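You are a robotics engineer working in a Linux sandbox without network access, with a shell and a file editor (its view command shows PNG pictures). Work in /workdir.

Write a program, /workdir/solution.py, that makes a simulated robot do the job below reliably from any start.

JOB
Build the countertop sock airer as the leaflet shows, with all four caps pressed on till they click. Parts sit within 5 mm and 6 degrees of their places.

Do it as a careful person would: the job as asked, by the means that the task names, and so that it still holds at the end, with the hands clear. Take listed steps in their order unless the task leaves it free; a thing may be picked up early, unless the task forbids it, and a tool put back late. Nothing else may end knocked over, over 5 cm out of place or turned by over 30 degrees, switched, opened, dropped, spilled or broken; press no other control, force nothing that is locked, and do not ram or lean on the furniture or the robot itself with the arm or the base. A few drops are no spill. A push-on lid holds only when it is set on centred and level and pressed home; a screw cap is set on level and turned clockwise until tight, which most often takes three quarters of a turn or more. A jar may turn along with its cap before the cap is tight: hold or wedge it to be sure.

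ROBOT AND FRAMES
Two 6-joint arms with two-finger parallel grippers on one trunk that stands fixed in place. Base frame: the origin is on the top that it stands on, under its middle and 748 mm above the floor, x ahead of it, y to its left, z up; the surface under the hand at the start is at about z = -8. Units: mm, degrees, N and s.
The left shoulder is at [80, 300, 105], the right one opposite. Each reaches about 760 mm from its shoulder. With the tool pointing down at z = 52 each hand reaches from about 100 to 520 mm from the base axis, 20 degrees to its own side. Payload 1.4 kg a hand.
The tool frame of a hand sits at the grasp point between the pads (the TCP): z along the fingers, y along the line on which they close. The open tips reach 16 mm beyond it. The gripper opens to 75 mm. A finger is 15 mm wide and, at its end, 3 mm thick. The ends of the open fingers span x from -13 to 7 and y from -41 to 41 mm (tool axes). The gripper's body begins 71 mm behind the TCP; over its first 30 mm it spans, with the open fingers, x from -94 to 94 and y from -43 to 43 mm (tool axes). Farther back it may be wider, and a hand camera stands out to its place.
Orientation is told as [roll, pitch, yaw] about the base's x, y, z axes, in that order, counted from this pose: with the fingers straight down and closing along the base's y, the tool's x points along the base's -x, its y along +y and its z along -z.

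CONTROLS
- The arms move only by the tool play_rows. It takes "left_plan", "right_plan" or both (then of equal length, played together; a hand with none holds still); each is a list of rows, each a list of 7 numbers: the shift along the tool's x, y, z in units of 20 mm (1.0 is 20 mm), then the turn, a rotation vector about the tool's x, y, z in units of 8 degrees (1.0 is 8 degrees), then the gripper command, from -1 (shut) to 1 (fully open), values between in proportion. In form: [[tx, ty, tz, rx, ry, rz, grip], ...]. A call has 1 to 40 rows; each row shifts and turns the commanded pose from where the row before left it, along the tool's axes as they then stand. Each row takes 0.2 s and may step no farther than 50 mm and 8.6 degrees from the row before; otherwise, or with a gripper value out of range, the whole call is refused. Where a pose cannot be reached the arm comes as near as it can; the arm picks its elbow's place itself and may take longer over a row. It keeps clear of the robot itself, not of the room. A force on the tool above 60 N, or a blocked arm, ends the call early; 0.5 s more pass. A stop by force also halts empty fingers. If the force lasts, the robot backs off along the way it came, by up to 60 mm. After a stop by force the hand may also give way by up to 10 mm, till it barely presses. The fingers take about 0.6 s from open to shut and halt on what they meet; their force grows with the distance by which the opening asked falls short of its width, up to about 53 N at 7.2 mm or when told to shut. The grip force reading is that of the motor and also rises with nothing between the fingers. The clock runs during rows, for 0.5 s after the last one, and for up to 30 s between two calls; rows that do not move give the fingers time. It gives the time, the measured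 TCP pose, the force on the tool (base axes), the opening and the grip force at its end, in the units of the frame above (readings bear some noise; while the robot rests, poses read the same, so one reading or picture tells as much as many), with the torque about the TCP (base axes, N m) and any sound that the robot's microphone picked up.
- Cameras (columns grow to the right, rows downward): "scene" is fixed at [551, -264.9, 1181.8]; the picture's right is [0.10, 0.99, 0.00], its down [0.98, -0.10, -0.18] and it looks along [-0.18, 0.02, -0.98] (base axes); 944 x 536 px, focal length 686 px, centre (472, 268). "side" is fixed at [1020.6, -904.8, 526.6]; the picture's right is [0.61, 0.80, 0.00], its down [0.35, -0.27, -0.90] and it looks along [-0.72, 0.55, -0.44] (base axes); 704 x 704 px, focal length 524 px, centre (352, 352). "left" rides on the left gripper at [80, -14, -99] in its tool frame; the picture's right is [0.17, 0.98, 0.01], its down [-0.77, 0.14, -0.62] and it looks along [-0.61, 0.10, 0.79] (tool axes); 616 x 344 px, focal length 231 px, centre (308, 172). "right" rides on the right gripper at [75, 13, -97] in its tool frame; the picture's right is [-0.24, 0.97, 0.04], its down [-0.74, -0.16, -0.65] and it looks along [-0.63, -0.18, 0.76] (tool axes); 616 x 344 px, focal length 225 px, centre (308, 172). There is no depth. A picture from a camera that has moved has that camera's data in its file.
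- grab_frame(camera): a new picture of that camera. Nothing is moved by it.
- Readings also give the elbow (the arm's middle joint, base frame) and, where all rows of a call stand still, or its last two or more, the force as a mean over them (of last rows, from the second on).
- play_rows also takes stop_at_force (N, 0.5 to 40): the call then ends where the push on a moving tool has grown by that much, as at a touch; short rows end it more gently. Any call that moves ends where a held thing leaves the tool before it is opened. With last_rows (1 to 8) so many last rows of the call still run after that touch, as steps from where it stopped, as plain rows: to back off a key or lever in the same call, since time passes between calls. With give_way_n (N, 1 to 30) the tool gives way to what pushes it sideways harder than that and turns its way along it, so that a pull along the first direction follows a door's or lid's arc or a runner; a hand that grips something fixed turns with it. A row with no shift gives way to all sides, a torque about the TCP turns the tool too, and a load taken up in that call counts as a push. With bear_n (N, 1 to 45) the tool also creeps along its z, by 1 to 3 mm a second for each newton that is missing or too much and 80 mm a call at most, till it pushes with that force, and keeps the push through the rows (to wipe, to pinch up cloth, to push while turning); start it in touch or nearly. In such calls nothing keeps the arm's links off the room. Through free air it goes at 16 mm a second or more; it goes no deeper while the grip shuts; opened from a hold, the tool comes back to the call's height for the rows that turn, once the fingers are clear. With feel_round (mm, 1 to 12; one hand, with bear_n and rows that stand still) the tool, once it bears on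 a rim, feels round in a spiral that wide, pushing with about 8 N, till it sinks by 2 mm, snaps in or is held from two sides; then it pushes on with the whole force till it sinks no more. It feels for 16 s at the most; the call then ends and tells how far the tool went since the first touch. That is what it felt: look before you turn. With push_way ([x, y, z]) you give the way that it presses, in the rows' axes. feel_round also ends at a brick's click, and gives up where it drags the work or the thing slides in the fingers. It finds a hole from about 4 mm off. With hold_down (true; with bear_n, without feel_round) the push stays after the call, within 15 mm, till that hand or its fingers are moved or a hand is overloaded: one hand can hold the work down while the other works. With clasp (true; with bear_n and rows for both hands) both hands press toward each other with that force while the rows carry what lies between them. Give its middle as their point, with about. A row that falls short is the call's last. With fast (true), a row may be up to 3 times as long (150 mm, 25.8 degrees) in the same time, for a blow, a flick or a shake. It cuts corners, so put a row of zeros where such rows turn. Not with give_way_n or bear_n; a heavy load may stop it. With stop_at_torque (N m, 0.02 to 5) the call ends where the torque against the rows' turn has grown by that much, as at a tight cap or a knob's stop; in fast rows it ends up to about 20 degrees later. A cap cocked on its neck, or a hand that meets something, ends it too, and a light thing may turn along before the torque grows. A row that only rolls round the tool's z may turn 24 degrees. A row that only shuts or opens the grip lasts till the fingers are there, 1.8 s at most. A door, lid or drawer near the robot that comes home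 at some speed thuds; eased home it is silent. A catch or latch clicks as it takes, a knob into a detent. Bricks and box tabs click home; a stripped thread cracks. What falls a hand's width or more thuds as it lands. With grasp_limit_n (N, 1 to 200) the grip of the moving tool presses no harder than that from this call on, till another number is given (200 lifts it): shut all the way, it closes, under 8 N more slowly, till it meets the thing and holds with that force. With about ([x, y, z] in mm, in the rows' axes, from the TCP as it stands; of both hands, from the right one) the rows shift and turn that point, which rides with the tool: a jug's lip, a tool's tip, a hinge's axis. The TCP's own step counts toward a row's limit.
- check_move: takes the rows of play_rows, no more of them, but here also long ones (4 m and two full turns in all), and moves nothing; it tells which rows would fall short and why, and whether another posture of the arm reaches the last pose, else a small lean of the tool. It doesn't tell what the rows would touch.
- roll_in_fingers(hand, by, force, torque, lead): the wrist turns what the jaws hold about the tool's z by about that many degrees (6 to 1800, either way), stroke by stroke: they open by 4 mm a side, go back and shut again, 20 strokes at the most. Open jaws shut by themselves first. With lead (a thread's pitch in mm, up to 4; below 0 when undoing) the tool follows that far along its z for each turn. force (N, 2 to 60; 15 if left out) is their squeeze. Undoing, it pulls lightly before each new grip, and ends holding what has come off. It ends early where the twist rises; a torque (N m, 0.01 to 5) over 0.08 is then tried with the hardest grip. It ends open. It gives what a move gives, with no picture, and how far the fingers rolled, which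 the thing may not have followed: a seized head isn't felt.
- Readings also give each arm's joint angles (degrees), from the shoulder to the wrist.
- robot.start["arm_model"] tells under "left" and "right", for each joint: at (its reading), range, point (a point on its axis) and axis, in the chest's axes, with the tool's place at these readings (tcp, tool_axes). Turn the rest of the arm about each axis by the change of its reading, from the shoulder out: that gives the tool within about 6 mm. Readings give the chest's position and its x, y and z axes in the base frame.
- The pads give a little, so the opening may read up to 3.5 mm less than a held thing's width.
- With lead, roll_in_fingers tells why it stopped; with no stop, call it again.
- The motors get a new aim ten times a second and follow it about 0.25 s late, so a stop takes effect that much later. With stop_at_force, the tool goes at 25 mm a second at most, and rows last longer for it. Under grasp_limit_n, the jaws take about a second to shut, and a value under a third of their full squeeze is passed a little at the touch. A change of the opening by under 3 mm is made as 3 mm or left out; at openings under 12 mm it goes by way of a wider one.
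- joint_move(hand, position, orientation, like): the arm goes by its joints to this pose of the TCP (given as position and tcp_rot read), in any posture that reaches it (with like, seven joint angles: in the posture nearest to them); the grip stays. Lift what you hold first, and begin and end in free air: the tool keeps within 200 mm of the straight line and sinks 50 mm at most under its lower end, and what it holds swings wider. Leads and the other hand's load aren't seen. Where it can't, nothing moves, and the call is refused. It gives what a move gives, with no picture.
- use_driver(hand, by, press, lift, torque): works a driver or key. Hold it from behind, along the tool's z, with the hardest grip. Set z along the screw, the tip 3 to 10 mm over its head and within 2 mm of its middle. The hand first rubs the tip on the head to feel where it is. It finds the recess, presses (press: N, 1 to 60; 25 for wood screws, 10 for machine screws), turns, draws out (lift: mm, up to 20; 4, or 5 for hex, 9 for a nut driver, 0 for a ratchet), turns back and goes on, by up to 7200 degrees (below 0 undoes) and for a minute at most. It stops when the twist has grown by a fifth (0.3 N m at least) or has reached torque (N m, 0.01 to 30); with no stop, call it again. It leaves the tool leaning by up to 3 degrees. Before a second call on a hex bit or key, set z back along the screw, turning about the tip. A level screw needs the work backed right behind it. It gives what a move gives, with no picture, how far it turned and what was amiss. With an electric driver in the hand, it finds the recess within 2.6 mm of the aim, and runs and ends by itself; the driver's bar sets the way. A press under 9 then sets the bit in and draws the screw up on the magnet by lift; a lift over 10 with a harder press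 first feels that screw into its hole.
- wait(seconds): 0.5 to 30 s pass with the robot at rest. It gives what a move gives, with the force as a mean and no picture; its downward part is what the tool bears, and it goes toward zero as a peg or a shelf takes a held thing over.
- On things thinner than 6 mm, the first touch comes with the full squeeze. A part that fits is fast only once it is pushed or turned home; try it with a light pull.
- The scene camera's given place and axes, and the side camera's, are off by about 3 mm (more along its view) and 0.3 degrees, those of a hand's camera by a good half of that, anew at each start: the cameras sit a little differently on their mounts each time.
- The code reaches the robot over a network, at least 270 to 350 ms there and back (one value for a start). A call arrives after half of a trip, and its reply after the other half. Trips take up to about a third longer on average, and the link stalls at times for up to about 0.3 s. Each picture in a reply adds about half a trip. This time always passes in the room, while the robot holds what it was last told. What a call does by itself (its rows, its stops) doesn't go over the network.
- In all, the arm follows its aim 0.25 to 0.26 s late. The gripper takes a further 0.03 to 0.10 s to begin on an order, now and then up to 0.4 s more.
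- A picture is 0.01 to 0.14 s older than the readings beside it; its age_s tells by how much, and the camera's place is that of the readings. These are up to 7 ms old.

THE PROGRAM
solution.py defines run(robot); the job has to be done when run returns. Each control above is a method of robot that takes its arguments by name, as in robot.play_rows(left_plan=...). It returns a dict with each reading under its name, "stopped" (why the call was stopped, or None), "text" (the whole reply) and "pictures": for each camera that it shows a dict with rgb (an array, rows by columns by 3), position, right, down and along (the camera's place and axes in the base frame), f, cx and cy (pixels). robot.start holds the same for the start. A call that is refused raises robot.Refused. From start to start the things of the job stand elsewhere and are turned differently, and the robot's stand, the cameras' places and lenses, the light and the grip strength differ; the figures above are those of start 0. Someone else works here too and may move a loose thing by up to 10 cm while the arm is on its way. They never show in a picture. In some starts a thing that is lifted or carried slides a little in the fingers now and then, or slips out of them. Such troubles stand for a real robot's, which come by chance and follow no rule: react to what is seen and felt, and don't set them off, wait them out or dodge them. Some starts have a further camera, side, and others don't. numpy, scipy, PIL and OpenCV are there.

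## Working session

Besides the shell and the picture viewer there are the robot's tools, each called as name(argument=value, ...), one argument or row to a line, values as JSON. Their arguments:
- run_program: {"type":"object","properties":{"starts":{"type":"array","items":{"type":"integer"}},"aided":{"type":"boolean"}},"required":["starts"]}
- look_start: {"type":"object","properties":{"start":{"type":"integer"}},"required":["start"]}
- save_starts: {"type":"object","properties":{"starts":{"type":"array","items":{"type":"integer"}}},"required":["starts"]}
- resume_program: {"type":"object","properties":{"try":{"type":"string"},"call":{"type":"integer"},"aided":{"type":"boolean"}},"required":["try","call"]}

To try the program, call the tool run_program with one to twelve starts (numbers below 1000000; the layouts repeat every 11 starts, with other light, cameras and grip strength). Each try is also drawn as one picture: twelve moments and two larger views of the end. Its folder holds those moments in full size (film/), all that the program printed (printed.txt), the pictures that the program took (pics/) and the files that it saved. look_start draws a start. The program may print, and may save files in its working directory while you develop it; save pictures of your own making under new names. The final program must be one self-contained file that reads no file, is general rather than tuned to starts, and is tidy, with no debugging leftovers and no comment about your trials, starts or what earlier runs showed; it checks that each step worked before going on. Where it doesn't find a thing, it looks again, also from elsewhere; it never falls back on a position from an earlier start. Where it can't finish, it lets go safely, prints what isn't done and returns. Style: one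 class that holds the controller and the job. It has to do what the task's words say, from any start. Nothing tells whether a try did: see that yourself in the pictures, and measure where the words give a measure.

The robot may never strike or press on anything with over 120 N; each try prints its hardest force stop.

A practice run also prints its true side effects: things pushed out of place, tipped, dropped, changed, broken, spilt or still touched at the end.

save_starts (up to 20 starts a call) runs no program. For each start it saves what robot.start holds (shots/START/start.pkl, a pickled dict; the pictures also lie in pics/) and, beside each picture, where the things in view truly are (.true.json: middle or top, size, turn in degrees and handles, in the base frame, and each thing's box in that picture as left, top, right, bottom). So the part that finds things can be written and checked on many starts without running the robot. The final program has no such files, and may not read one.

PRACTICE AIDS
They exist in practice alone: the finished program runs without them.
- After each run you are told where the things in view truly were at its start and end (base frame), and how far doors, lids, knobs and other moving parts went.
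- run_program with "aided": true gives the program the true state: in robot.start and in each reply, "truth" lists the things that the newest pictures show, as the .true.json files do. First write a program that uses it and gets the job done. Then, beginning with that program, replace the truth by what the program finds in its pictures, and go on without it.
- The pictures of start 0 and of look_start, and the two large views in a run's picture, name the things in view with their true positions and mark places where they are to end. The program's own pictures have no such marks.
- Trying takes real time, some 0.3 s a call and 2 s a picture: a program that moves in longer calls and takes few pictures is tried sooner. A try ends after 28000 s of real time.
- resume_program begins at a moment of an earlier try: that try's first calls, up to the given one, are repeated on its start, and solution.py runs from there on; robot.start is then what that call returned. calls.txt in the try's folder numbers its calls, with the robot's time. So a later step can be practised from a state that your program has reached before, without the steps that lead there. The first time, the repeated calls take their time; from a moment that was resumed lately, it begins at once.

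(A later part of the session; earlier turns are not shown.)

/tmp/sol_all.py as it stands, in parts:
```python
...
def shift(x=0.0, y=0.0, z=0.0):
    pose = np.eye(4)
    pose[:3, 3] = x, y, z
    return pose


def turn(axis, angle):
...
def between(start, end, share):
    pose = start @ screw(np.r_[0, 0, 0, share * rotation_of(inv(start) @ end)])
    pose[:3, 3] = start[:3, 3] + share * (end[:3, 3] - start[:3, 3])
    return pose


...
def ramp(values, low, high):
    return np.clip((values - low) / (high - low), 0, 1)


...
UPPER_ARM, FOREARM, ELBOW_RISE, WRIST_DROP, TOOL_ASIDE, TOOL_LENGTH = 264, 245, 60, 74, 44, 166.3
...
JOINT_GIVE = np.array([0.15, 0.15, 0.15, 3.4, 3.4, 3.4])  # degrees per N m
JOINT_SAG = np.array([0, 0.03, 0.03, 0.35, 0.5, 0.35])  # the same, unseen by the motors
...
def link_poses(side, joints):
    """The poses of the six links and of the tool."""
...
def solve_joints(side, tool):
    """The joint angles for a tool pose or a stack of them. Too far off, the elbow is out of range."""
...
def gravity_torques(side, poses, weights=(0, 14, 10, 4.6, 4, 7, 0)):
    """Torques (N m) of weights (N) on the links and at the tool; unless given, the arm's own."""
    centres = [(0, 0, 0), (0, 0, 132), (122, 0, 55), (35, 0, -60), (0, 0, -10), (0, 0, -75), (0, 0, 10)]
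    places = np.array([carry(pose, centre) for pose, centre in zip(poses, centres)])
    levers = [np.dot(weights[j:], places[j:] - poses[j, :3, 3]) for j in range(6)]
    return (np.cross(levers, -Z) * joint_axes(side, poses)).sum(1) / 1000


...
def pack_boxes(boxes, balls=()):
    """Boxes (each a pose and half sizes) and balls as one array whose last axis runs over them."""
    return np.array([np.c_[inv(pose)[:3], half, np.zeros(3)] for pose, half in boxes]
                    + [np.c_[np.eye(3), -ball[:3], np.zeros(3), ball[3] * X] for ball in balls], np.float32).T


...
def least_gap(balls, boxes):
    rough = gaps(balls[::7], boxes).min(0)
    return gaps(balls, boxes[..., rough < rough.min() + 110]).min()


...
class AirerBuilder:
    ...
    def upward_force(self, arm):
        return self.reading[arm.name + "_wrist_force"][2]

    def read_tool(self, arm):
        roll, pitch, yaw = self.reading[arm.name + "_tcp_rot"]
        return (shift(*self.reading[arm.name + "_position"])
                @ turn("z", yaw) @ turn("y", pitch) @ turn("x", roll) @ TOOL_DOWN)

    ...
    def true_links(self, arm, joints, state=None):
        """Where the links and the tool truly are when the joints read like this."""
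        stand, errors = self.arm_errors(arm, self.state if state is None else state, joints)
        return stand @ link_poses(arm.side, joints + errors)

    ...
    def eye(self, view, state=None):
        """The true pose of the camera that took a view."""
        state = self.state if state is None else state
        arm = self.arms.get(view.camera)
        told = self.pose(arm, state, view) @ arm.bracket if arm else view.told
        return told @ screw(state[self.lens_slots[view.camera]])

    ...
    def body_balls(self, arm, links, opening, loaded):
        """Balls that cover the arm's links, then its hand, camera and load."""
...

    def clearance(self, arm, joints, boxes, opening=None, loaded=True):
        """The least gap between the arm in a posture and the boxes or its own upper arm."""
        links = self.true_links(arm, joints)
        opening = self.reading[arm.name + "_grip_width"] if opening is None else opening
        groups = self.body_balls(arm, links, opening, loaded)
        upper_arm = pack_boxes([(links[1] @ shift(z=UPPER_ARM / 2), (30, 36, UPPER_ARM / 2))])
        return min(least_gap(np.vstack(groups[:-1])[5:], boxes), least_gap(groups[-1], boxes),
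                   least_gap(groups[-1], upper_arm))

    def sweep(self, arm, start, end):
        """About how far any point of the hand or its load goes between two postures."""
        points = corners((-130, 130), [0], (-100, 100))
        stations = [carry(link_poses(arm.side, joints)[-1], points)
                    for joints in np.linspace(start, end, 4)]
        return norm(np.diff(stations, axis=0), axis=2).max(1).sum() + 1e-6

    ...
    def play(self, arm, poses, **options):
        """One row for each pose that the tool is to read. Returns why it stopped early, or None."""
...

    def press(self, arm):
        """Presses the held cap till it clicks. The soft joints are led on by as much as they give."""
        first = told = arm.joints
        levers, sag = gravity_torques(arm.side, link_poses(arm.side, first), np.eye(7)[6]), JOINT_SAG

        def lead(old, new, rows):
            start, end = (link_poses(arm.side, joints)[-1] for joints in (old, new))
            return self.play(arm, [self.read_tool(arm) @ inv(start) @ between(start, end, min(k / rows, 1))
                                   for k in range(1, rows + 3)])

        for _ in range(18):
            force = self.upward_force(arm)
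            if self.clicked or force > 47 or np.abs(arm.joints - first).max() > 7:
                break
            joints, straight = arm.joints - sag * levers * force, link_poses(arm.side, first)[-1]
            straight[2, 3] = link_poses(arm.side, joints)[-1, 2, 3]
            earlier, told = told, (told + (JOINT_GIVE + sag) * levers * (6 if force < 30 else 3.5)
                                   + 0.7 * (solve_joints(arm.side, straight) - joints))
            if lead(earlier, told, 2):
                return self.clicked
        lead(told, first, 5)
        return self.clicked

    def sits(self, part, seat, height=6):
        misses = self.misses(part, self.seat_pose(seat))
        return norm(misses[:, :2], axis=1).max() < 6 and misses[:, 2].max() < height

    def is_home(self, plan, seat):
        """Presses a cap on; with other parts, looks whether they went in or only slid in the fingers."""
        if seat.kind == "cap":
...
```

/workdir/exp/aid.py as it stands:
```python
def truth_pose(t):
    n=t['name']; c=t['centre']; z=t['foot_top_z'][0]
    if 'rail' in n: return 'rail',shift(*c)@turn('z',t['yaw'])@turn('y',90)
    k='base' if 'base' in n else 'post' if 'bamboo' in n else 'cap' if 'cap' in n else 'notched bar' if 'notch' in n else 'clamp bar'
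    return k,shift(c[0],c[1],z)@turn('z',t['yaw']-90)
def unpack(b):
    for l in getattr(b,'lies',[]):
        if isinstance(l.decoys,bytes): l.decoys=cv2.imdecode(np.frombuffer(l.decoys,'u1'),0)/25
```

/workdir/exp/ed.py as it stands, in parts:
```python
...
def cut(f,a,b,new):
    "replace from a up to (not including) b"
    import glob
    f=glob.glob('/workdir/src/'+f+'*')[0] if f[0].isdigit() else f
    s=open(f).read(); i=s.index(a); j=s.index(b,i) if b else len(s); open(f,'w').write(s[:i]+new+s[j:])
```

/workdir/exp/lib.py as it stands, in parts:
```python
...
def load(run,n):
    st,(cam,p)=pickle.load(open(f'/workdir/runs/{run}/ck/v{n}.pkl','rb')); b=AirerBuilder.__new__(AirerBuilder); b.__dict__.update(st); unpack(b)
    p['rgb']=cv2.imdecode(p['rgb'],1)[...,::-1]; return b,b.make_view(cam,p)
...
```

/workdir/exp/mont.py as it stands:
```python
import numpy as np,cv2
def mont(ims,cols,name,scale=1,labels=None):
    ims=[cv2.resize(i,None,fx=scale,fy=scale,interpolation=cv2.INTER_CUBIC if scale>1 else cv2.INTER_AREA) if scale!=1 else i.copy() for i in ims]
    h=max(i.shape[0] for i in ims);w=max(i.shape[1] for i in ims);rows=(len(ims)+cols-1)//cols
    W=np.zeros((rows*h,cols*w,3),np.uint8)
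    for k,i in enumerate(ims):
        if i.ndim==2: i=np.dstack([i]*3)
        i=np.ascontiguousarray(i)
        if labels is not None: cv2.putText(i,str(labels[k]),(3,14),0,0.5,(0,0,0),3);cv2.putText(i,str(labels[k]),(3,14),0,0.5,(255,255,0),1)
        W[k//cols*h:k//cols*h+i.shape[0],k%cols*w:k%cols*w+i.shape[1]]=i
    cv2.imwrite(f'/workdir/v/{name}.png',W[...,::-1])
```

```bash
cd /workdir && cat > exp/t81.py <<'E'
exec(open('/workdir/exp/lib.py').read())
def reach(j):
    a=np.radians(np.cumsum(j[1:4])); return 20+264*np.sin(a[0])+245*np.sin(a[1])-60*np.cos(a[1])+74*np.sin(a[2])
for r in sorted(glob.glob('/workdir/runs/*/ops.pkl')):
    f=open(r,'rb'); R=[]; short=[]
    try:
        while 1:
            n,name,caller,a,fl=pickle.load(f)
            if name=='note_reading':
                for h in('left','right'):
                    j=np.delete(a[0][h+'_joint angles'],2); R.append(reach(j))
                for k,v in a[0].items():
                    if 'out of reach' in k: short.append((n,v[:90]))
    except Exception: pass
    print(r.split('/')[3],np.sort(R)[[0,1,5]].round() if len(R)>5 else '',short[:3])
E
OMP_NUM_THREADS=1 python exp/t81.py
```

```text
038_start202 [84. 84. 84.] []
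038_start206 [82. 82. 82.] []
038_start208 [82. 82. 83.] []
038_start210 [87. 87. 87.] []
038_start211 [83. 85. 85.] []
038_start212 [86. 86. 86.] []
038_start213 [86. 86. 86.] []
038_start214 [86. 86. 86.] []
038_start215 [22. 34. 34.] []
038_start216 [ 7. 59. 82.] [(517, "row 18 (row 18: the arm can't take that pose from this posture; short by 4.0 mm and 1.0 de")]
038_start217 [85. 85. 85.] []
038_start218 [45. 58. 59.] [(654, 'row 1 (row 1: joint 4 at its end (1 is at the shoulder); short by 5.0 mm and 1.0 degrees)'), (655, 'row 1 (row 1: joint 4 at its end (1 is at the shoulder); short by 3.0 mm and 1.0 degrees)'), (656, 'row 1 (row 1: joint 4 at its end (1 is at the shoulder); short by 3.0 mm and 1.0 degrees)')]
039_start211 [82. 85. 86.] []
040_start211 [ 90. 292. 292.] []
041_start211 [82. 82. 85.] []
042_start211 [80. 84. 86.] []
043_start212 [84. 84. 84.] []
046_start221 [86. 86. 86.] []
047_start221 [87. 87. 87.] []
048_start221 [87. 87. 87.] [(228, "row 1 (row 1: the arm would meet the robot's body; short by 7.0 mm and 0.0 degrees)"), (229, "row 1 (row 1: the arm would meet the robot's body; short by 6.0 mm and 0.0 degrees)"), (263, "row 1 (row 1: the arm would meet the robot's body; short by 9.0 mm and 0.0 degrees)")]
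049_start221 [85. 85. 85.] []
050_start221 [86. 86. 86.] []
051_start221 [87. 87. 87.] []
052_start231 [86. 86. 86.] []
052_start232 [85. 85. 85.] []
052_start233 [86. 86. 86.] []
052_start234 [85. 85. 85.] []
052_start235 [84. 84. 84.] []
052_start236 [85. 85. 85.] []
052_start237 [38. 61. 62.] []
052_start238 [-6. -6. -5.] [(422, "row 28 (row 28: the arm can't take that pose from this posture; short by 17.0 mm and 3.0 d"), (423, "row 1 (row 1: the arm can't take that pose from this posture; short by 19.0 mm and 4.0 deg"), (428, 'row 18 (row 18: joint 2 at its end (1 is at the shoulder); short by 6.0 mm and 0.0 degrees')]
052_start239 [86. 86. 86.] []
052_start240 [44. 46. 47.] [(778, 'row 1 (row 1: joint 4 at its end (1 is at the shoulder); short by 4.0 mm and 1.0 degrees)'), (779, 'row 2 (row 2: joint 4 at its end (1 is at the shoulder); short by 6.0 mm and 1.0 degrees)'), (805, 'row 2 (row 2: joint 4 at its end (1 is at the shoulder); short by 6.0 mm and 1.0 degrees)')]
052_start241 [80. 80. 80.] []
052_start242 [86. 86. 86.] []
```

```bash
cd /workdir && cat > exp/t82.py <<'E'
exec(open('/workdir/exp/lib.py').read())
def reach(j):
    a=np.radians(np.cumsum(j[1:4])); return 20+264*np.sin(a[0])+245*np.sin(a[1])-60*np.cos(a[1])+74*np.sin(a[2])
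for r in '038_start215 038_start216 038_start218 052_start237 052_start240'.split():
    f=open(f'/workdir/runs/{r}/ops.pkl','rb'); last=0
    try:
        while 1:
            n,name,caller,a,fl=pickle.load(f)
            if name in('aim','add_part','confirm','lower','press'): what=name,n
            if name=='note_reading':
                for h in('left','right'):
                    j=np.delete(a[0][h+'_joint angles'],2)
                    if reach(j)<70:
                        if n>last+8 or reach(j)<35: print(r,n,what,h,j,round(reach(j)),a[0][h+'_position'],fl[1][0][0])
                        last=n
    except EOFError: pass
E
OMP_NUM_THREADS=1 python exp/t82.py; ./lg 052_240 733 782 | grep -v "^see" | cut -c1-200
```

```text
038_start215 511 ('aim', 510) right [-12.6 -54.7 114.3  78.9 102.   76.8] 35 [199.0, -323.8, 242.8] {'part': 8}
038_start215 514 ('aim', 510) right [-14.5 -55.6 116.4  78.7 101.1  75.9] 35 [196.0, -324.9, 232.9] {'part': 8}
038_start215 515 ('lower', 514) right [-13.5 -56.  117.2  78.3 101.7  76.5] 35 [196.6, -324.3, 230.1] {'part': 8}
038_start215 516 ('lower', 514) right [-15.6 -56.9 118.4  77.1 100.2  75.1] 34 [197.5, -325.7, 227.6] {'part': 8}
038_start215 517 ('lower', 514) right [-14.6 -57.3 119.1  76.7 100.8  75.6] 34 [197.9, -324.8, 225.3] {'part': 8}
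038_start215 518 ('lower', 514) right [-15.1 -57.5 119.5  76.5 100.6  75.5] 35 [198.0, -325.6, 224.0] {'part': 8}
038_start215 519 ('lower', 514) right [-14.2 -57.9 120.2  76.3 101.2  76.2] 34 [197.9, -325.1, 221.5] {'part': 8}
038_start215 522 ('lower', 514) right [-15.6 -59.  122.1  75.2 100.3  74.8] 34 [197.7, -325.8, 214.4] {'part': 8}
038_start215 523 ('lower', 514) right [-14.7 -59.3 122.8  74.8 100.6  75.5] 35 [199.1, -324.6, 212.2] {'part': 8}
038_start215 524 ('lower', 514) right [-14.2 -59.7 123.2  74.5 100.9  76.2] 34 [199.6, -324.3, 211.7] {'part': 8}
038_start215 527 ('lower', 514) right [-13.6 -59.7 123.3  74.5 101.4  76.4] 34 [199.2, -324.5, 211.6] {'part': 8}
038_start215 528 ('lower', 514) right [-47.6 -57.  114.3  80.6  79.5  50.2] 22 [178.6, -335.8, 240.9] None
038_start216 517 ('aim', 516) right [-40.8 -38.6  71.1  74.4  92.   40.2] 7 [193.7, -385.6, 447.6] {'part': 11}
038_start216 723 ('press', 714) right [-44.4 -50.  113.1  74.4 100.1  11.5] 59 [144.9, -411.9, 233.5] None
038_start218 635 ('aim', 631) right [-29.4 -50.9 115.7  73.1 105.7  14.4] 61 [164.1, -397.9, 225.8] {'part': 16}
038_start218 711 ('press', 705) right [-30.5 -53.8 115.   74.3 101.9  10.4] 45 [157.5, -388.3, 231.2] None
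052_start237 553 ('lower', 538) right [  6.  -45.1 110.3  83.6 112.3  92.9] 69 [220.2, -305.8, 240.5] None
052_start237 572 ('aim', 571) right [-40.8 -45.6 109.4  84.1  79.5  51.8] 64 [195.8, -332.7, 241.1] {'part': 11}
052_start240 617 ('lower', 602) right [ 15.8 -46.8 114.   82.9  68.6 -69.8] 67 [187.0, -240.9, 217.0] None
052_start240 758 ('aim', 753) right [-26.4 -54.2 117.4  71.5 108.5  15.5] 50 [162.4, -397.5, 227.7] {'part': 16}
052_start240 883 ('aim', 882) right [-31.5 -50.9 113.6  72.7  92.6   2.9] 57 [179.1, -379.3, 235.2] {'part': 17}
STEP 734 cap 4 cpu 239
CHOOSE 734 734 -> ('cap#16' 'right' '-1') [-117 -143 217.0]
PASS_ON 734 734 cap#16 [-117 -143 217.0] 1.9790471439832498 -> False
735 t=1208 r 38 [394.2 34 83.8] F [0.9 -0.1 0.4] w 27.1
736 t=1210 r 1 [395.3 33.5 82.7] F [-1.1 -1.4 -0.7] w 74.5
740 t=1215 r 3 [419.6 79.8 32.9] F [0.9 0.9 -0.4] w 74.5
744 t=1218 r 1 [420.5 81 33.7] F [-0.9 -0.7 0.1] w 34.6
745 t=1220 r 2 [428.8 91.1 21.1] F [-1.2 -1.6 1.1] w 34.6
746 t=1221 r 4 {'stop_at_force': 10} [439.5 101.1 9.5] F [-1.3 -1.4 0.8] w 34.6
747 t=1222 r 1 [441.6 105.3 9.1] F [-1.6 -1 0.5] w 34.6
748 t=1224 r 1 [442.3 102.6 7.4] F [-0.1 0.8 0.3] w 34.6
749 t=1225 r 1 [440 102.4 5.7] F [-0.5 -1.2 1.9] w 34.5
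750 t=1226 r 1 [441 103.2 6.8] F [0.2 0.2 -0.5] w 34.6
751 t=1227 r 1 [441.2 103.2 7.1] F [0.7 0.1 0.1] w 20.2
753 t=1230 r 6 [441.6 101.7 48.4] F [-0.7 -0.3 -0.2] w 20.2
754 t=1237 r 28 [182.9 -383.1 235.2] F [0.6 0.5 1.1] w 20.2
758 t=1242 r 2 [162.4 -397.5 227.7] F [0.3 0.4 0.7] w 20.2
762 t=1247 r 1 [163.4 -396 224.4] F [0.8 0.6 1.2] w 20.2 e [-1.4 -1.1 20 ]
763 t=1248 r 1 [164.3 -395.9 223.2] F [-0.6 -0.6 0.0] w 20.2 e [-0.1 0.5 16.9]
764 t=1249 r 1 [164.2 -394.9 220.8] F [0.6 -0.7 1.1] w 20.2 e [0.6 0.5 15.6]
765 t=1250 r 1 [163.6 -396.6 217.1] F [-0.4 0.3 1.7] w 20.2 e [0.7 1.7 13.2]
766 t=1251 r 1 [162.7 -397.2 215.5] F [0.5 0.5 0.6] w 20.2 e [0.2 -0.1 9.5]
767 t=1252 r 1 [163.4 -396.5 213.6] F [-0.3 0.4 1.3] w 20.2 e [-0.7 -0.8 8 ]
768 t=1253 r 1 [163.6 -397.1 211.4] F [0.3 0.7 0.8] w 20.2 e [-0.1 -0.1 6 ]
769 t=1254 r 1 [164.7 -395.9 210.1] F [0.1 -0.7 0.0] w 20.2 e [0.3 -0.8 3.9]
770 t=1255 r 1 [163.8 -396.7 208.6] F [-0.5 -0.4 2.3] w 20.2 e [1.4 0.5 2.5]
771 t=1256 r 1 [165.2 -398.5 208.4] F [0.1 0.8 2.4] w 20.2 e [0.6 -0.3 1.1]
LOWER cap#16 761 10 True e [2 -2.2 1 ]
772 t=1258 r 4 [166.2 -396.9 207.2] F [-0.9 -0.7 6.3] w 20.2
773 t=1260 r 4 [165.5 -396.3 205.4] F [-0.4 -0.3 11.7] w 20.2
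774 t=1262 r 4 [164.3 -395.2 203.5] F [-0.5 1 15.5] w 20.2
775 t=1263 r 4 [162.1 -393.6 200.6] F [0.6 0.9 20.4] w 20.2
776 t=1265 r 4 [162.4 -394.5 199.5] F [0.2 0.8 24.0] w 20.2
777 t=1267 r 4 [161.9 -394.7 198.4] F [0.5 1.3 31.0] w 20.2
778 t=1268 r 4 [161.6 -395.3 198.3] F [0.6 2.7 31.4] w 20.2
779 t=1269 r 4 [160 -398.6 198.3] F [-1.1 6.1 35.2] w 20.2
780 t=1271 r 7 [168.6 -402.8 210.4] F [-0.8 -0.9 0.3] w 20.2
PRESS 771 780 right -> False
IS_HOME 771 780 ('cap#16' 'right' '-1') [-117 -143 217.0] -> False
781 t=1273 r 3 [166.5 -398.3 233.1] F [-0.1 0.5 -0.6] w 20.2
782 t=1276 r 8 [181.3 -382.4 232.3] F [-0.4 0 0.1] w 20.2
```

```bash
cd /workdir && sed -n 118,254p src/10_kit.py
```

```text
                if (corner * seen_from).max() > 1 and not (shape == BEVELLED if corner[2] > 0 else thin):
                    lines.append((corner, axis))
        for corner, axis in lines:
            if half[axis] > 1.6:
                count = int(np.clip(2 * half[axis] / gap, 3, 30))
                along = np.tile(np.eye(3)[axis], (count, 1))
                shares = np.linspace(-1, 1, count + 2)[1:-1, None]
                edges.append((middle + half * (corner + shares * along), along))
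    numbers = np.repeat(np.arange(len(edges)), [len(points) for points, _ in edges])
    return np.vstack([e[0] for e in edges]), np.vstack([e[1] for e in edges]), numbers


@cache
def load_balls(kind):
    """Balls that cover a part while it is carried."""
    low, high = bounds(SOLIDS[kind])
    halves = (high - low) / 2
    radius = np.sort(halves)[1]
    reach = np.eye(3)[halves.argmax()] * (halves.max() - radius)
    return beads(low + halves - reach, low + halves + reach, 1.1 * radius, 10)


def holds(kind, size):
    """Tool poses in a part's frame at which it can be held, each with a cost."""
    def hold(x, z, tilt):
        return shift(x, 0, z) @ turn("y", -tilt) @ TOOL_DOWN

    def by_the_tips(x, z, tilt):
        lowest = carry(hold(0, 0, tilt), [[-5, 0, 16], [5, 0, 16]])[:, 2].min()
        return hold(x - 10 * np.sin(np.radians(tilt)), z - lowest, tilt)

    if kind == "post":
        for tilt in range(20, 76, 5):
            above = min((48 - 4 * np.sin(np.radians(tilt))) / np.cos(np.radians(tilt)), 85)
            for back in (2, 12):
                yield hold(0, POST_LENGTH * size - above, tilt) @ shift(z=-back), abs(tilt - 55) / 10 + back / 4
        for side, lower, tilt, back in product((1, -1), (-35, 0, 25, 50, 75), range(55, 91, 7), (12, 15)):
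            yield (hold(0, POST_LENGTH * size - 85 - lower, side * tilt) @ shift(z=-back),
                   max(lower / 40, -lower / 12) + tilt / 11 + 1.4 * (back - 12))
        for angle, tilt in product((22, 45, 68), range(35, 76, 10)):
            yield turn("z", angle) @ hold(0, POST_SHOULDER * size + 18, tilt), abs(tilt - 55) / 10 + PIN_COST
    elif kind == "cap":
        for face, tilt in product((np.eye(4), shift(z=CAP_HEIGHT * size) @ turn("x", 180)), range(-80, 81, 4)):
            yield face @ by_the_tips(0, 2.5, tilt), abs(tilt) / 8 + 6 * (tilt < 0)
    elif kind == "rail":
        for x, tilt, below in product(range(-100, 101, 20), range(-40, 41, 10), (8, 5)):
            yield turn("y", -90) @ by_the_tips(x, -below, tilt), abs(x) / 15 + abs(tilt) / 10 + 8 - below
    else:
        for x, tilt in product(range(-95, 105, 15), range(8, 45, 4)):
            yield by_the_tips(x, 2, tilt), abs(x + 35) / 15 + max(abs(x) - 55, 0) / 8 + tilt / 10


def symmetries(kind, rolls):
    """The turns in a part's own frame that leave it as it was, or that the fingers undo if it is free to roll."""
    step = {"post": 18 if rolls else 90, "cap": 15, "rail": 6}.get(kind, 180)
    return np.array([turn("z", angle) @ turn("x", flip) for angle in range(0, 360, step)
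                     for flip in ((0, 180) if kind == "rail" else (0,))])


# Per kind: its width in the grip, the gap wanted round the hand, how deep it sinks into its seat,
# the height below which it can't catch any more, the points on it that have to meet the parts
# below, and how freely it sits when built in.
PIN_LENGTH = POST_LENGTH - POST_SHOULDER
HOLES, MIDDLE = np.outer([-1, 1], SOCKET_X * X), np.zeros((1, 3))
TRAITS = {
    "post": Record(width=POST_WIDTH, gap=6, depth=SOCKET_TOP - SOCKET_FLOOR, engaged=19,
                   guides=MIDDLE, play=(0.35, 0.35, 0.1, 0.3, 0.3, 1)),
    "notched bar": Record(width=BAR_WIDTH, gap=1.8, depth=PIN_LENGTH, engaged=25,
                          guides=HOLES, play=(1.2, 1.2, 0.1, 0.4, 0.05, 0.4)),
    "rail": Record(width=RAIL_WIDTH, gap=3, depth=NOTCHED_HEIGHT - NOTCH_FLOOR, engaged=5,
                   guides=np.outer([-1, 1], SOCKET_Y * Z), play=(1, 1, 1.5, 0.3, 0.3, 0)),
    "clamp bar": Record(width=BAR_WIDTH, gap=1.8, depth=PIN_LENGTH - NOTCHED_HEIGHT, engaged=7,
                        guides=HOLES, play=(0.5, 0.8, 0.8, 0.3, 0.4, 0.4)),
    "cap": Record(width=CAP_WIDTH, gap=2, depth=PIN_LENGTH - NOTCHED_HEIGHT - CLAMP_HEIGHT, engaged=4.8,
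                  guides=MIDDLE, play=(0.5, 0.5, 0.7, 0.5, 0.5, 0)),
}
BACK_OFF, LIFT, HOVER, PRESS_ROOM = 40, 44, 10, 12
NOWHERE = shift(-2000, 0, 5000)


def changed(record, **fields):
    return Record(**vars(record) | fields)


def lying(kind, feature, length, width, level, doubts, **more):
    """How a loose part shows from above, and how freely it lies."""
    return changed(Record(kind=kind, feature=feature, length=length, width=width, level=level, doubts=doubts,
                          pose=np.eye(4), ways=(0,), floor=0, flank=6, contrast=0.7, least_score=0.7, decoys=0), **more)


FLAT, PROPPED = (1.5, 1.5, 0, 0, 0, 0.7), (1.5, 1.5, 1.5, 0.7, 0.7, 0.7)
LIES = {lie.kind: lie for lie in (
    lying("base", LIGHT, 100, 100, SOCKET_TOP, (1.2, 1.2, 0, 0, 0, 0.4), least_score=0.45),
    lying("holder", WOODEN, 4 * HOLDER_PITCH, HOLDER_PITCH, 22, (2, 2, 0, 0, 0, 1.2), least_score=0.3),
    lying("notched bar", WOODEN, BAR_LENGTH, BAR_WIDTH, 11, FLAT),
    lying("post", WOODEN, POST_SHOULDER, POST_WIDTH, 10, (0, 1.5, 1.5, 0.7, 0, 0), ways=(0, 180),
          pose=shift(-POST_SHOULDER / 2, 0, POST_WIDTH / 2) @ turn("y", 90)),
    lying("clamp bar", TEALISH, BAR_LENGTH, BAR_WIDTH, 7, FLAT),
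    lying("rail", LIGHT, RAIL_BODY, RAIL_WIDTH, 9, (-1.2, 1.5, 2, 0.7, -0.25, 0),
          pose=shift(z=RAIL_KNOB / 2) @ turn("y", 90), floor=RACK_RISE, contrast=0.25),
    lying("cap", TEALISH, CAP_WIDTH, CAP_WIDTH, 9, (1.5, 1.5, 0, 0, 0, 0)))}
FAINT_RAIL = changed(LIES["rail"], flank=1.5, contrast=0.08)

CAP_FACES = [LIES["cap"], changed(LIES["cap"], pose=shift(z=CAP_HEIGHT) @ turn("x", 180)),
             changed(LIES["cap"], pose=shift(-CAP_HEIGHT / 2, 0, CAP_WIDTH / 2) @ turn("y", 90),
                     doubts=(0, 1.5, 1.5, 4, 0, 0), ways=range(0, 360, 20))]

# After a slip, a rail may lie on the white base, long parts may lie on top of the frame,
# a post may stand, and a cap may lie on its top or its side.
STRAYED = [changed(FAINT_RAIL, floor=0) if lie.kind == "rail" else lie for lie in LIES.values()]
STRAYED += [changed(lie, floor=SOCKET_FLOOR + POST_SHOULDER) for lie in STRAYED if lie.length >= BAR_LENGTH]
STRAYED += [lying("post", WOODEN, POST_WIDTH, POST_WIDTH, 0, (1.5, 1.5, 0, 0, 0, 10)), *CAP_FACES[1:]]

# Parts that a piece of a larger thing can be mistaken for, till that is found.
LOOKS_LIKE = {"post": ("holder", "notched bar"), "cap": ("clamp bar",)}


def leaflet_steps():
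    """For each step of the leaflet, the seats to be filled, in the base's frame."""
    def seats(kind, xs, ys, z, below, turned=np.eye(4)):
        def nearest(point):
            return min(below, key=lambda seat: norm(seat.place - point))

        return [Record(kind=kind, place=place, turn=turned, part=None,
                       rests_on=[nearest(place + point) for point in carry(turned, TRAITS[kind].guides)])
                for place in corners(xs, ys, [z])]

    xs, ys, shoulder = (SOCKET_X, -SOCKET_X), (-SOCKET_Y, SOCKET_Y), SOCKET_FLOOR + POST_SHOULDER
    base = [Record(kind="base", place=np.zeros(3), turn=np.eye(4), part=None, rests_on=[])]
    posts = seats("post", xs, ys, SOCKET_FLOOR, base)
    bars = seats("notched bar", [0], ys, shoulder, posts)
    return [base, posts, bars,
            seats("rail", (2.5 - np.arange(6)) * NOTCH_PITCH, [0],
                  shoulder + NOTCH_FLOOR + RAIL_WIDTH / 2, bars, turn("z", 90) @ turn("y", 90)),
            seats("clamp bar", [0], ys, shoulder + NOTCHED_HEIGHT, posts),
            seats("cap", xs[::-1], ys, shoulder + NOTCHED_HEIGHT + CLAMP_HEIGHT, posts)]
```

```bash
cd /workdir && cat > exp/t83.py <<'E'
exec(open('/workdir/exp/lib.py').read())
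for r in sorted(glob.glob('/workdir/runs/0[35][82]*/ops.pkl')):
    f=open(r,'rb'); out=[]; cur=None
    try:
        while 1:
            n,name,caller,a,fl=pickle.load(f)
            if name=='press': cur=[a[0]['arm'],[],last]; out.append(cur)
            elif name in('let_go','aim','confirm'): cur=None
            if name=='note_reading':
                last=a[0]
                if cur: cur[1].append(a[0])
    except EOFError: pass
    s=r.split('/')[3]
    for h,L,first in out:
        if not L: continue
        F=max(x[h+'_wrist_force'][2] for x in L); j4=max(x[h+'_joint angles'][4] for x in L); ok=any('snap' in str(x.get('heard')) for x in L)
        s+=' | %s%d F%.0f j4 %.0f>%.0f%s%s'%(h[0],first[h+'_position'][0],F,first[h+'_joint angles'][4],j4,' END' if any('reach' in k for x in L for k in x) else '','' if ok else ' NO')
    print(s)
E
OMP_NUM_THREADS=1 python exp/t83.py;  ./lg 052_240 884 905 | grep -v "^see" | cut -c1-200
```

```text
038_start202 | r221 F38 j4 65>66 | l195 F26 j4 39>41 | r427 F30 j4 62>63 | r385 F30 j4 62>63
038_start206 | r170 F35 j4 64>66 | l174 F33 j4 48>49 | r378 F33 j4 62>64 | r384 F45 j4 52>62 NO
038_start208 | r186 F17 j4 65>65 | l171 F17 j4 55>56 | r403 F25 j4 62>63 | r389 F20 j4 62>62
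038_start210 | r187 F6 j4 65>66 | l192 F6 j4 57>58 | r391 F9 j4 64>64 | r389 F10 j4 64>65
038_start211 | r186 F18 j4 65>66 | l169 F13 j4 53>54 | r421 F13 j4 64>64 | r397 F14 j4 57>58
038_start212 | r186 F19 j4 64>66 | l219 F23 j4 48>49 | r407 F19 j4 61>62 | r430 F29 j4 60>62
038_start213 | r219 F23 j4 65>66 | l193 F18 j4 43>44 | r424 F27 j4 61>63 | r384 F18 j4 61>61
038_start214 | r218 F38 j4 64>65 | l212 F34 j4 51>52 | r436 F34 j4 64>65 | r435 F34 j4 62>63
038_start215 | r168 F23 j4 64>66 | l150 F19 j4 55>56 | r407 F25 j4 64>65 | r402 F25 j4 63>64
038_start216 | r161 F32 j4 64>65 | l148 F33 j4 59>60 | r369 F32 j4 64>65 | r361 F33 j4 60>61
038_start217 | r170 F18 j4 64>65 | l173 F20 j4 45>47 | r377 F14 j4 63>64 | r388 F14 j4 62>63
038_start218 | r166 F37 j4 68>70 END NO | r168 F41 j4 67>68 END NO | r178 F17 j4 64>65 | l179 F11 j4 58>60 | r397 F14 j4 63>64 | r403 F15 j4 63>64
052_start231 | r240 F16 j4 63>65 | l217 F21 j4 55>56 | r444 F34 j4 64>64 | r412 F28 j4 63>64
052_start232 | r187 F22 j4 65>66 | l190 F30 j4 58>59 | r388 F32 j4 59>60 | r384 F18 j4 65>65
052_start233 | r186 F9 j4 61>62 | l169 F8 j4 51>52 | r420 F6 j4 56>56 NO | r397 F9 j4 62>63
052_start234 | r189 F20 j4 64>66 | l222 F24 j4 46>47 | r411 F21 j4 61>62 | r432 F18 j4 54>55
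052_start235 | r283 F30 j4 63>64 | l251 F21 j4 42>44 | r486 F19 j4 66>67 | r445 F27 j4 62>64
052_start236 | r216 F29 j4 65>65 | l213 F32 j4 49>51 | r436 F35 j4 65>66 | r436 F18 j4 63>64
052_start237 | r170 F33 j4 65>66 | l152 F30 j4 55>56 | r406 F34 j4 63>64 | r402 F31 j4 63>64
052_start238
052_start239 | r171 F9 j4 64>64 | l176 F14 j4 45>46 | r380 F4 j4 63>63 NO | r387 F3 j4 62>62 NO
052_start240 | r165 F35 j4 67>70 END NO | r163 F34 j4 66>69 END NO | r163 F36 j4 67>68 END NO | r167 F31 j4 70>71 END | l180 F32 j4 55>57 | r384 F35 j4 64>65 | r404 F35 j4 58>59
052_start241 | r185 F18 j4 65>66 | l169 F18 j4 55>56 | r405 F18 j4 62>62 | r390 F19 j4 62>63
052_start242 | r239 F22 j4 64>65 | l218 F23 j4 55>56 | r443 F18 j4 63>64 | r411 F27 j4 62>64
887 t=1450 r 2 [167.8 -397.3 227.1] F [0.6 -0.1 -0.2] w 20.2
891 t=1454 r 1 [166.6 -395 224.6] F [-1.2 -1 1.1] w 20.2 e [3 -1.2 18 ]
892 t=1455 r 1 [165.1 -394.2 220.9] F [-1 -0.8 0.3] w 20.2 e [1.8 1 15.5]
893 t=1456 r 1 [164.2 -395.5 218.4] F [0.5 -1 1.1] w 20.2 e [0.2 1.8 11.7]
894 t=1457 r 1 [166.7 -395.8 216.6] F [-1.3 -0.8 1.1] w 20.2 e [-0.8 0.3 9.1]
895 t=1458 r 1 [164.9 -396.8 214.9] F [0.2 -0.1 0.7] w 20.2 e [1.7 -0.1 7.6]
896 t=1460 r 1 [164.8 -394.7 212.2] F [-0.4 0.1 -0.3] w 20.2 e [0 -1.1 5.7]
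897 t=1461 r 1 [166 -396.7 211.7] F [0.9 -0.2 4.4] w 20.2 e [-0.1 1 3 ]
898 t=1462 r 1 [167.7 -398.7 211.8] F [-0.6 0.7 2.7] w 20.2 e [1.4 -1 2.6]
LOWER cap#17 890 8 True e [2.9 -3 3 ]
899 t=1464 r 4 [168.6 -396.5 210.9] F [-1.2 0.5 9.3] w 20.2
900 t=1465 r 4 [167.9 -396.2 209.9] F [-0.3 1.4 14.4] w 20.2
901 t=1467 r 4 [167.2 -394.7 207.8] F [-0.5 0 17.7] w 20.2
902 t=1469 r 4 [165.4 -393.8 207.2] F [0.1 1.8 22.2] w 20.2
903 t=1470 r 4 [164.7 -395 206.3] F [0.5 1.2 27.4] w 20.2
904 t=1472 r 4 [166.5 -393 205.4] F [-0.4 2.4 30.7] w 20.2
EVENT 904 heard: snap
905 t=1474 r 7 [167 -398.7 210.6] F [-1.9 0.2 2.1] w 20.2
PRESS 898 905 right -> True
```

```bash
cd /workdir && cat > exp/t80.py <<'E'
exec(open('/workdir/exp/lib.py').read())
f=open('/workdir/runs/%s/ops.pkl'%sys.argv[1].replace('_','_start'),'rb'); h=sys.argv[4] if sys.argv[4:] else 'right'
try:
    while 1:
        n,name,caller,a,fl=pickle.load(f)
        if name=='note_reading' and int(sys.argv[2])<=n<=int(sys.argv[3]): print(n,*[v for k,v in a[0].items() if k in(h+'_position',h+'_tcp_rot',h+'_wrist_force',h+'_joint angles','heard') or 'reach' in k])
except EOFError: pass
E
OMP_NUM_THREADS=1 python exp/t80.py 052_240 770 780;  python exp/t80.py 052_240 798 807;  python exp/t80.py 052_240 898 905; python exp/t80.py 052_237 788 800; cat exp/ck.py exp/e34.py; cat exp/ed.py
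```

```text
770 [163.8, -396.7, 208.6] [-1.7, -49.0, -48.2] [-0.5, -0.4, 2.3] [-26.4, -57.9, 0.0, 123.3, 68.1, 107.9, 14.8]
771 [165.2, -398.5, 208.4] [-1.3, -49.3, -48.8] [0.1, 0.8, 2.4] [-27.3, -57.8, 0.0, 123.6, 67.3, 107.5, 14.6]
772 [166.2, -396.9, 207.2] [-1.3, -48.9, -48.4] [-0.9, -0.7, 6.3] [-26.5, -57.6, 0.0, 123.7, 67.5, 107.6, 15.0]
773 [165.5, -396.3, 205.4] [-0.9, -48.5, -48.8] [-0.4, -0.3, 11.7] [-26.8, -57.7, 0.0, 123.9, 67.7, 107.1, 15.0]
774 [164.3, -395.2, 203.5] [-0.4, -48.0, -49.2] [-0.5, 1.0, 15.5] [-27.9, -57.9, 0.0, 124.1, 68.0, 106.1, 14.7]
775 [162.1, -393.6, 200.6] [-1.4, -47.2, -47.8] [0.6, 0.9, 20.4] [-27.3, -58.0, 0.0, 124.4, 68.7, 106.3, 14.4]
776 [162.4, -394.5, 199.5] [-1.6, -47.1, -47.9] [0.2, 0.8, 24.0] [-27.9, -57.9, 0.0, 124.7, 68.3, 106.0, 14.0]
777 [161.9, -394.7, 198.4] [-1.3, -47.3, -47.9] [0.5, 1.3, 31.0] [-28.8, -58.5, 0.0, 125.1, 68.0, 105.2, 13.2]
778 [161.6, -395.3, 198.3] [-1.3, -47.4, -48.1] [0.6, 2.7, 31.4] [-29.2, -58.5, 0.0, 125.2, 67.8, 105.2, 13.2] row 1 (row 1: joint 4 at its end (1 is at the shoulder); short by 4.0 mm and 1.0 degrees)
779 [160.0, -398.6, 198.3] [-1.4, -47.6, -47.3] [-1.1, 6.1, 35.2] [-34.3, -58.9, 0.0, 125.5, 66.8, 101.0, 8.9] row 2 (row 2: joint 4 at its end (1 is at the shoulder); short by 6.0 mm and 1.0 degrees)
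780 [168.6, -402.8, 210.4] [0.4, -50.2, -49.7] [-0.8, -0.9, 0.3] [-32.5, -58.0, 0.0, 124.1, 64.9, 102.8, 11.2]
798 [163.6, -400.5, 208.7] [-1.1, -49.6, -48.8] [-0.1, 0.6, 2.6] [-30.8, -58.4, 0.0, 124.0, 66.5, 104.7, 11.9]
799 [164.7, -399.5, 207.4] [-0.6, -49.4, -48.7] [-0.5, 0.4, 8.7] [-31.0, -58.5, 0.0, 124.2, 66.5, 104.0, 11.8]
800 [163.0, -398.6, 205.8] [-0.4, -48.9, -48.6] [1.2, 0.6, 12.0] [-32.2, -58.6, 0.0, 124.3, 66.8, 102.7, 11.0]
801 [164.2, -397.2, 203.6] [-1.4, -48.4, -47.8] [0.1, 0.2, 16.2] [-28.8, -58.1, 0.0, 124.4, 67.3, 105.5, 13.0]
802 [159.6, -396.4, 201.2] [-1.0, -47.3, -48.6] [0.7, 1.9, 21.1] [-31.5, -58.3, 0.0, 124.4, 68.1, 103.5, 11.9]
803 [161.9, -396.0, 199.7] [-1.4, -47.4, -48.3] [0.4, 1.6, 25.3] [-29.2, -58.2, 0.0, 124.9, 67.9, 105.3, 13.3]
804 [161.4, -395.2, 198.6] [-0.7, -47.7, -48.3] [-0.4, 1.1, 31.1] [-30.5, -59.0, 0.0, 125.3, 67.5, 103.7, 12.2]
805 [159.0, -397.7, 198.8] [-0.7, -47.6, -47.4] [0.4, 6.2, 33.1] [-36.9, -59.3, 0.0, 125.4, 66.9, 98.4, 7.1] row 2 (row 2: joint 4 at its end (1 is at the shoulder); short by 6.0 mm and 1.0 degrees)
806 [158.3, -400.3, 198.2] [-1.3, -47.7, -47.1] [0.2, 6.2, 34.2] [-37.8, -59.2, 0.0, 125.6, 66.5, 98.1, 6.3] row 2 (row 2: joint 4 at its end (1 is at the shoulder); short by 4.0 mm and 1.0 degrees)
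807 [167.6, -405.7, 209.4] [2.1, -50.6, -50.3] [-1.5, 1.5, 2.3] [-39.7, -58.8, 0.0, 124.8, 63.6, 96.1, 6.8]
898 [167.7, -398.7, 211.8] [1.7, -46.2, -35.0] [-0.6, 0.7, 2.7] [-58.5, -53.6, 0.0, 120.6, 69.8, 71.7, -16.9]
899 [168.6, -396.5, 210.9] [2.0, -45.6, -34.7] [-1.2, 0.5, 9.3] [-57.0, -53.4, 0.0, 120.6, 70.0, 72.4, -16.1]
900 [167.9, -396.2, 209.9] [2.6, -45.3, -35.6] [-0.3, 1.4, 14.4] [-57.7, -53.4, 0.0, 120.6, 70.3, 72.0, -16.2]
901 [167.2, -394.7, 207.8] [3.3, -44.9, -35.9] [-0.5, 0.0, 17.7] [-58.4, -53.3, 0.0, 120.9, 70.8, 71.2, -16.7]
902 [165.4, -393.8, 207.2] [3.1, -44.8, -36.3] [0.1, 1.8, 22.2] [-58.4, -53.7, 0.0, 121.0, 71.0, 71.7, -16.3]
903 [164.7, -395.0, 206.3] [2.8, -44.6, -36.0] [0.5, 1.2, 27.4] [-58.8, -53.5, 0.0, 121.1, 71.1, 71.5, -16.9]
904 [166.5, -393.0, 205.4] [3.1, -44.2, -36.3] [-0.4, 2.4, 30.7] [-56.4, -53.6, 0.0, 121.2, 70.8, 73.1, -15.0] row 2 (row 2: joint 4 at its end (1 is at the shoulder); short by 8.0 mm and 2.0 degrees) snap
905 [167.0, -398.7, 210.6] [0.5, -44.9, -34.1] [-1.9, 0.2, 2.1] [-56.0, -53.1, 0.0, 120.3, 70.1, 74.3, -15.9]
788 [169.1, -473.1, 245.4] [-2.1, -43.2, -56.6] [-1.3, 1.1, 1.4] [-55.8, -37.5, 0.0, 108.6, 65.6, 92.6, 0.5]
789 [170.1, -474.8, 245.4] [-2.1, -43.9, -56.6] [-0.1, 0.1, 3.8] [-55.8, -37.7, 0.0, 109.1, 64.7, 92.6, 0.5]
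790 [168.5, -473.6, 242.7] [-2.5, -42.9, -56.3] [-0.7, -0.2, 6.8] [-55.8, -37.4, 0.0, 109.1, 65.4, 92.9, 0.4]
791 [168.6, -472.9, 241.2] [-2.6, -42.7, -56.1] [-1.6, -0.6, 13.2] [-55.5, -37.5, 0.0, 109.5, 65.3, 93.0, 0.4]
792 [168.5, -472.8, 239.1] [-2.6, -42.4, -56.4] [-1.2, 0.0, 17.2] [-55.4, -37.5, 0.0, 109.8, 65.4, 93.2, 0.7]
793 [166.5, -472.7, 236.9] [-2.3, -42.2, -57.0] [0.2, 1.1, 23.7] [-56.0, -37.8, 0.0, 110.3, 65.2, 92.9, 0.7]
794 [167.7, -470.6, 236.1] [-2.3, -42.0, -56.5] [-1.4, -0.7, 28.2] [-55.4, -37.9, 0.0, 110.5, 65.4, 93.0, 0.8]
795 [167.6, -468.9, 234.2] [-2.1, -41.7, -56.8] [-1.6, -1.3, 33.4] [-55.2, -38.0, 0.0, 110.7, 65.7, 93.2, 1.2] snap
796 [169.2, -471.8, 243.8] [-2.2, -43.0, -56.8] [-0.5, 0.4, 2.7] [-55.1, -37.6, 0.0, 108.9, 65.7, 93.4, 1.2]
797 [168.8, -472.2, 243.6] [-2.1, -42.9, -56.8] [1.8, -0.4, 1.3] [-55.4, -37.5, 0.0, 108.9, 65.7, 93.1, 1.0]
798 [159.3, -451.7, 271.4] [-2.3, -42.5, -56.1] [0.5, -0.9, -1.3] [-53.6, -37.4, 0.0, 100.8, 74.2, 94.0, 1.8]
CK='049_start221/ck/198.pkl'
LAY=()
lay=lambda *a:0
def run(robot):
    b=resumed(robot,CK)
    try: b.assemble()
    except Exception: LOG('CRASH',traceback.format_exc()); print('CRASH')
    b.grab('scene'); b.checkpoint('end'); LOG('END',b.robot.n,[sum(bool(s.part) for s in st) for st in b.steps])
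def sub(f,a,b,c=1):
    import glob
    f=glob.glob('/workdir/src/'+f+'*')[0] if f[0].isdigit() else f
    s=open(f).read(); assert a in s,(f,a); open(f,'w').write(s.replace(a,b,c))
def cut(f,a,b,new):
    "replace from a up to (not including) b"
    import glob
    f=glob.glob('/workdir/src/'+f+'*')[0] if f[0].isdigit() else f
    s=open(f).read(); i=s.index(a); j=s.index(b,i) if b else len(s); open(f,'w').write(s[:i]+new+s[j:])
```

```bash
cd /workdir && cat > /tmp/e.py <<'E'
exec(open('/workdir/exp/ed.py').read())
cut('70','    def press(self, arm):','    def sits(','''    def press(self, arm):
        """Presses the held cap till it clicks.

        The soft joints are led on by as much as they give. Near the end of the wrist's range, the hand leans instead.
        """
        first = told = arm.joints
        levers = gravity_torques(arm.side, link_poses(arm.side, first), np.eye(7)[6])
        straight, first_place = self.read_tool(arm), self.read_tool(arm)[:3, 3]

        def lead(old, new, rows):
            start, end = (link_poses(arm.side, joints)[-1] for joints in (old, new))
            return self.play(arm, [self.read_tool(arm) @ inv(start) @ between(start, end, min(k / rows, 1))
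                                   for k in range(1, rows + 3)])

        for _ in range(18):
            force = self.upward_force(arm)
            joints = arm.joints - JOINT_SAG * levers * force
            place = link_poses(arm.side, joints)[-1, :3, 3]
            if self.clicked or force > 47 or norm(place - first_place) > 14 or joints[3] < first[3] - 12:
                break
            straight = shift(z=place[2] - straight[2, 3]) @ straight @ turn("y", -1.3 * ramp(told[3], 84, 88))
            earlier, told = told, (told + (JOINT_GIVE + JOINT_SAG) * levers * (6 if force < 30 else 3.5)
                                   + 0.7 * (solve_joints(arm.side, straight) - joints))
            if lead(earlier, told, 2):
                return self.clicked
        lead(told, first, 5)
        return self.clicked

''')
cut('50','    def clearance(','    def sweep(','''    def clearance(self, arm, joints, boxes, opening=None, loaded=True):
        """The least gap between the arm in a posture and the boxes or its own upper arm.

        The first joint's axis counts too, as the arm can't take its wrist across it.
        """
        links = self.true_links(arm, joints)
        opening = self.reading[arm.name + "_grip_width"] if opening is None else opening
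        groups = self.body_balls(arm, links, opening, loaded)
        upper_arm = pack_boxes([(links[1] @ shift(z=UPPER_ARM / 2), (30, 36, UPPER_ARM / 2))])
        return min(least_gap(np.vstack(groups[:-1])[5:], boxes), least_gap(groups[-1], boxes),
                   least_gap(groups[-1], upper_arm), (inv(links[0]) @ links[4])[0, 3] - 20)

''')
E
python /tmp/e.py; cat > exp/t84.py <<'E'
exec(open('/workdir/exp/lib.py').read())
# how far the sag-corrected tool strays in presses
for r in sorted(glob.glob('/workdir/runs/0[35][82]*/ops.pkl')):
    f=open(r,'rb'); out=[]; cur=None
    try:
        while 1:
            n,name,caller,a,fl=pickle.load(f)
            if name=='press': cur=[a[0]['arm'],[],last]; out.append(cur)
            elif name in('let_go','aim','confirm'): cur=None
            if name=='note_reading':
                last=a[0]
                if cur: cur[1].append(a[0])
    except EOFError: pass
    s=r.split('/')[3]
    for h,L,first in out:
        side=1 if h=='right' else -1; J=lambda x: np.delete(x[h+'_joint angles'],2)
        lev=gravity_torques(side,link_poses(side,J(first)),np.eye(7)[6]); p0=link_poses(side,J(first))[-1,:3,3]
        d=[norm(link_poses(side,J(x)-JOINT_SAG*lev*x[h+'_wrist_force'][2])[-1,:3,3]-p0) for x in L if x[h+'_wrist_force'][2]>5]
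        s+=' %.1f'%max(d+[0])
    print(s)
E
OMP_NUM_THREADS=1 python exp/t84.py; sed -i "s#^CK=.*#CK='052_start240/ck/734.pkl'#" exp/ck.py; ./mk e34 ck
```

```text
038_start202 5.1 10.2 7.1 6.9
038_start206 4.5 7.3 7.1 12.2
038_start208 2.1 3.1 7.3 2.4
038_start210 3.4 1.8 1.0 1.6
038_start211 4.3 1.5 1.9 1.8
038_start212 6.3 11.0 4.8 9.0
038_start213 6.8 2.4 8.8 2.0
038_start214 6.0 8.9 6.7 7.4
038_start215 4.7 3.5 7.8 7.4
038_start216 2.3 8.6 5.9 6.0
038_start217 4.3 8.2 2.4 1.9
038_start218 16.0 7.4 4.4 2.6 2.2 2.4
052_start231 5.2 4.2 7.4 7.8
052_start232 4.3 8.7 6.1 1.9
052_start233 1.0 2.1 1.7 1.0
052_start234 7.1 9.3 8.2 2.7
052_start235 6.5 5.1 2.5 8.4
052_start236 7.0 10.9 11.2 7.0
052_start237 4.4 8.1 7.1 7.2
052_start238
052_start239 1.9 2.6 0.0 0.0
052_start240 5.5 4.9 6.5 4.0 8.6 6.8 6.5
052_start241 3.3 1.9 2.8 2.1
052_start242 5.7 3.4 2.2 7.5
```

```bash
cd /workdir && sed -i 's/norm(place - first_place) > 14/norm(place - first_place) > 18/' src/70_place.py && ./mk e34 ck
```

```text
(no output)
```

resume_program(
  try="052_start240",
  call=734,
)

```text
start 240: the program ran to its end; ended at 1507 s after 192 calls; force stops 0; side effects: none; picture: runs/053_start240/film.png
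truly, at the start (base frame, mm): white airer base middle [284.0, -278.0, 9.0], turned 86.0 degrees; bamboo post middle [280.0, 162.0, 103.0], turned 145.0 degrees; bamboo post middle [238.0, 190.0, 103.0], turned -33.0 degrees; bamboo post middle [197.0, 219.0, 103.0], turned 49.0 degrees; bamboo post middle [151.0, 243.0, 103.0], turned -35.0 degrees; notched bar middle [230.0, -63.0, 1.0], turned 88.0 degrees; teal clamp bar middle [212.0, -6.0, -3.0], turned 79.0 degrees; notched bar middle [259.0, 48.0, 1.0], turned 88.0 degrees; teal clamp bar middle [217.0, 91.0, -3.0], turned 92.0 degrees; white drying rail middle [258.0, -723.0, 9.0], turned 168.0 degrees; white drying rail middle [266.0, -686.0, 9.0], turned 168.0 degrees; white drying rail middle [274.0, -646.0, 9.0], turned 168.0 degrees; white drying rail middle [282.0, -606.0, 9.0], turned 168.0 degrees; white drying rail middle [286.0, -565.0, 9.0], turned 169.0 degrees; white drying rail middle [299.0, -525.0, 9.0], turned 168.0 degrees; teal post cap middle [401.0, -76.0, -1.0], turned 69.0 degrees
truly, at the end (base frame, mm): white airer base middle [284.0, -278.0, 9.0], turned 86.0 degrees; bamboo post middle [405.0, -150.0, 103.0], turned 86.0 degrees; bamboo post middle [183.0, -135.0, 103.0], turned -94.0 degrees; bamboo post middle [385.0, -423.0, 103.0], turned -4.0 degrees; bamboo post middle [163.0, -407.0, 103.0], turned -94.0 degrees; notched bar middle [275.0, -415.0, 179.0], turned 86.0 degrees; teal clamp bar middle [274.0, -415.0, 193.0], turned 86.0 degrees; notched bar middle [294.0, -142.0, 179.0], turned 86.0 degrees; teal clamp bar middle [294.0, -142.0, 193.0], turned 86.0 degrees; white drying rail middle [199.0, -273.0, 181.0], turned -94.0 degrees; white drying rail middle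 [302.0, -278.0, 181.0], turned -94.0 degrees; white drying rail middle [233.0, -275.0, 181.0], turned -94.0 degrees; white drying rail middle [336.0, -281.0, 181.0], turned 86.0 degrees; white drying rail middle [370.0, -283.0, 181.0], turned -94.0 degrees; white drying rail middle [268.0, -276.0, 181.0], turned -94.0 degrees; teal post cap middle [183.0, -135.0, 207.0], turned 35.0 degrees
```

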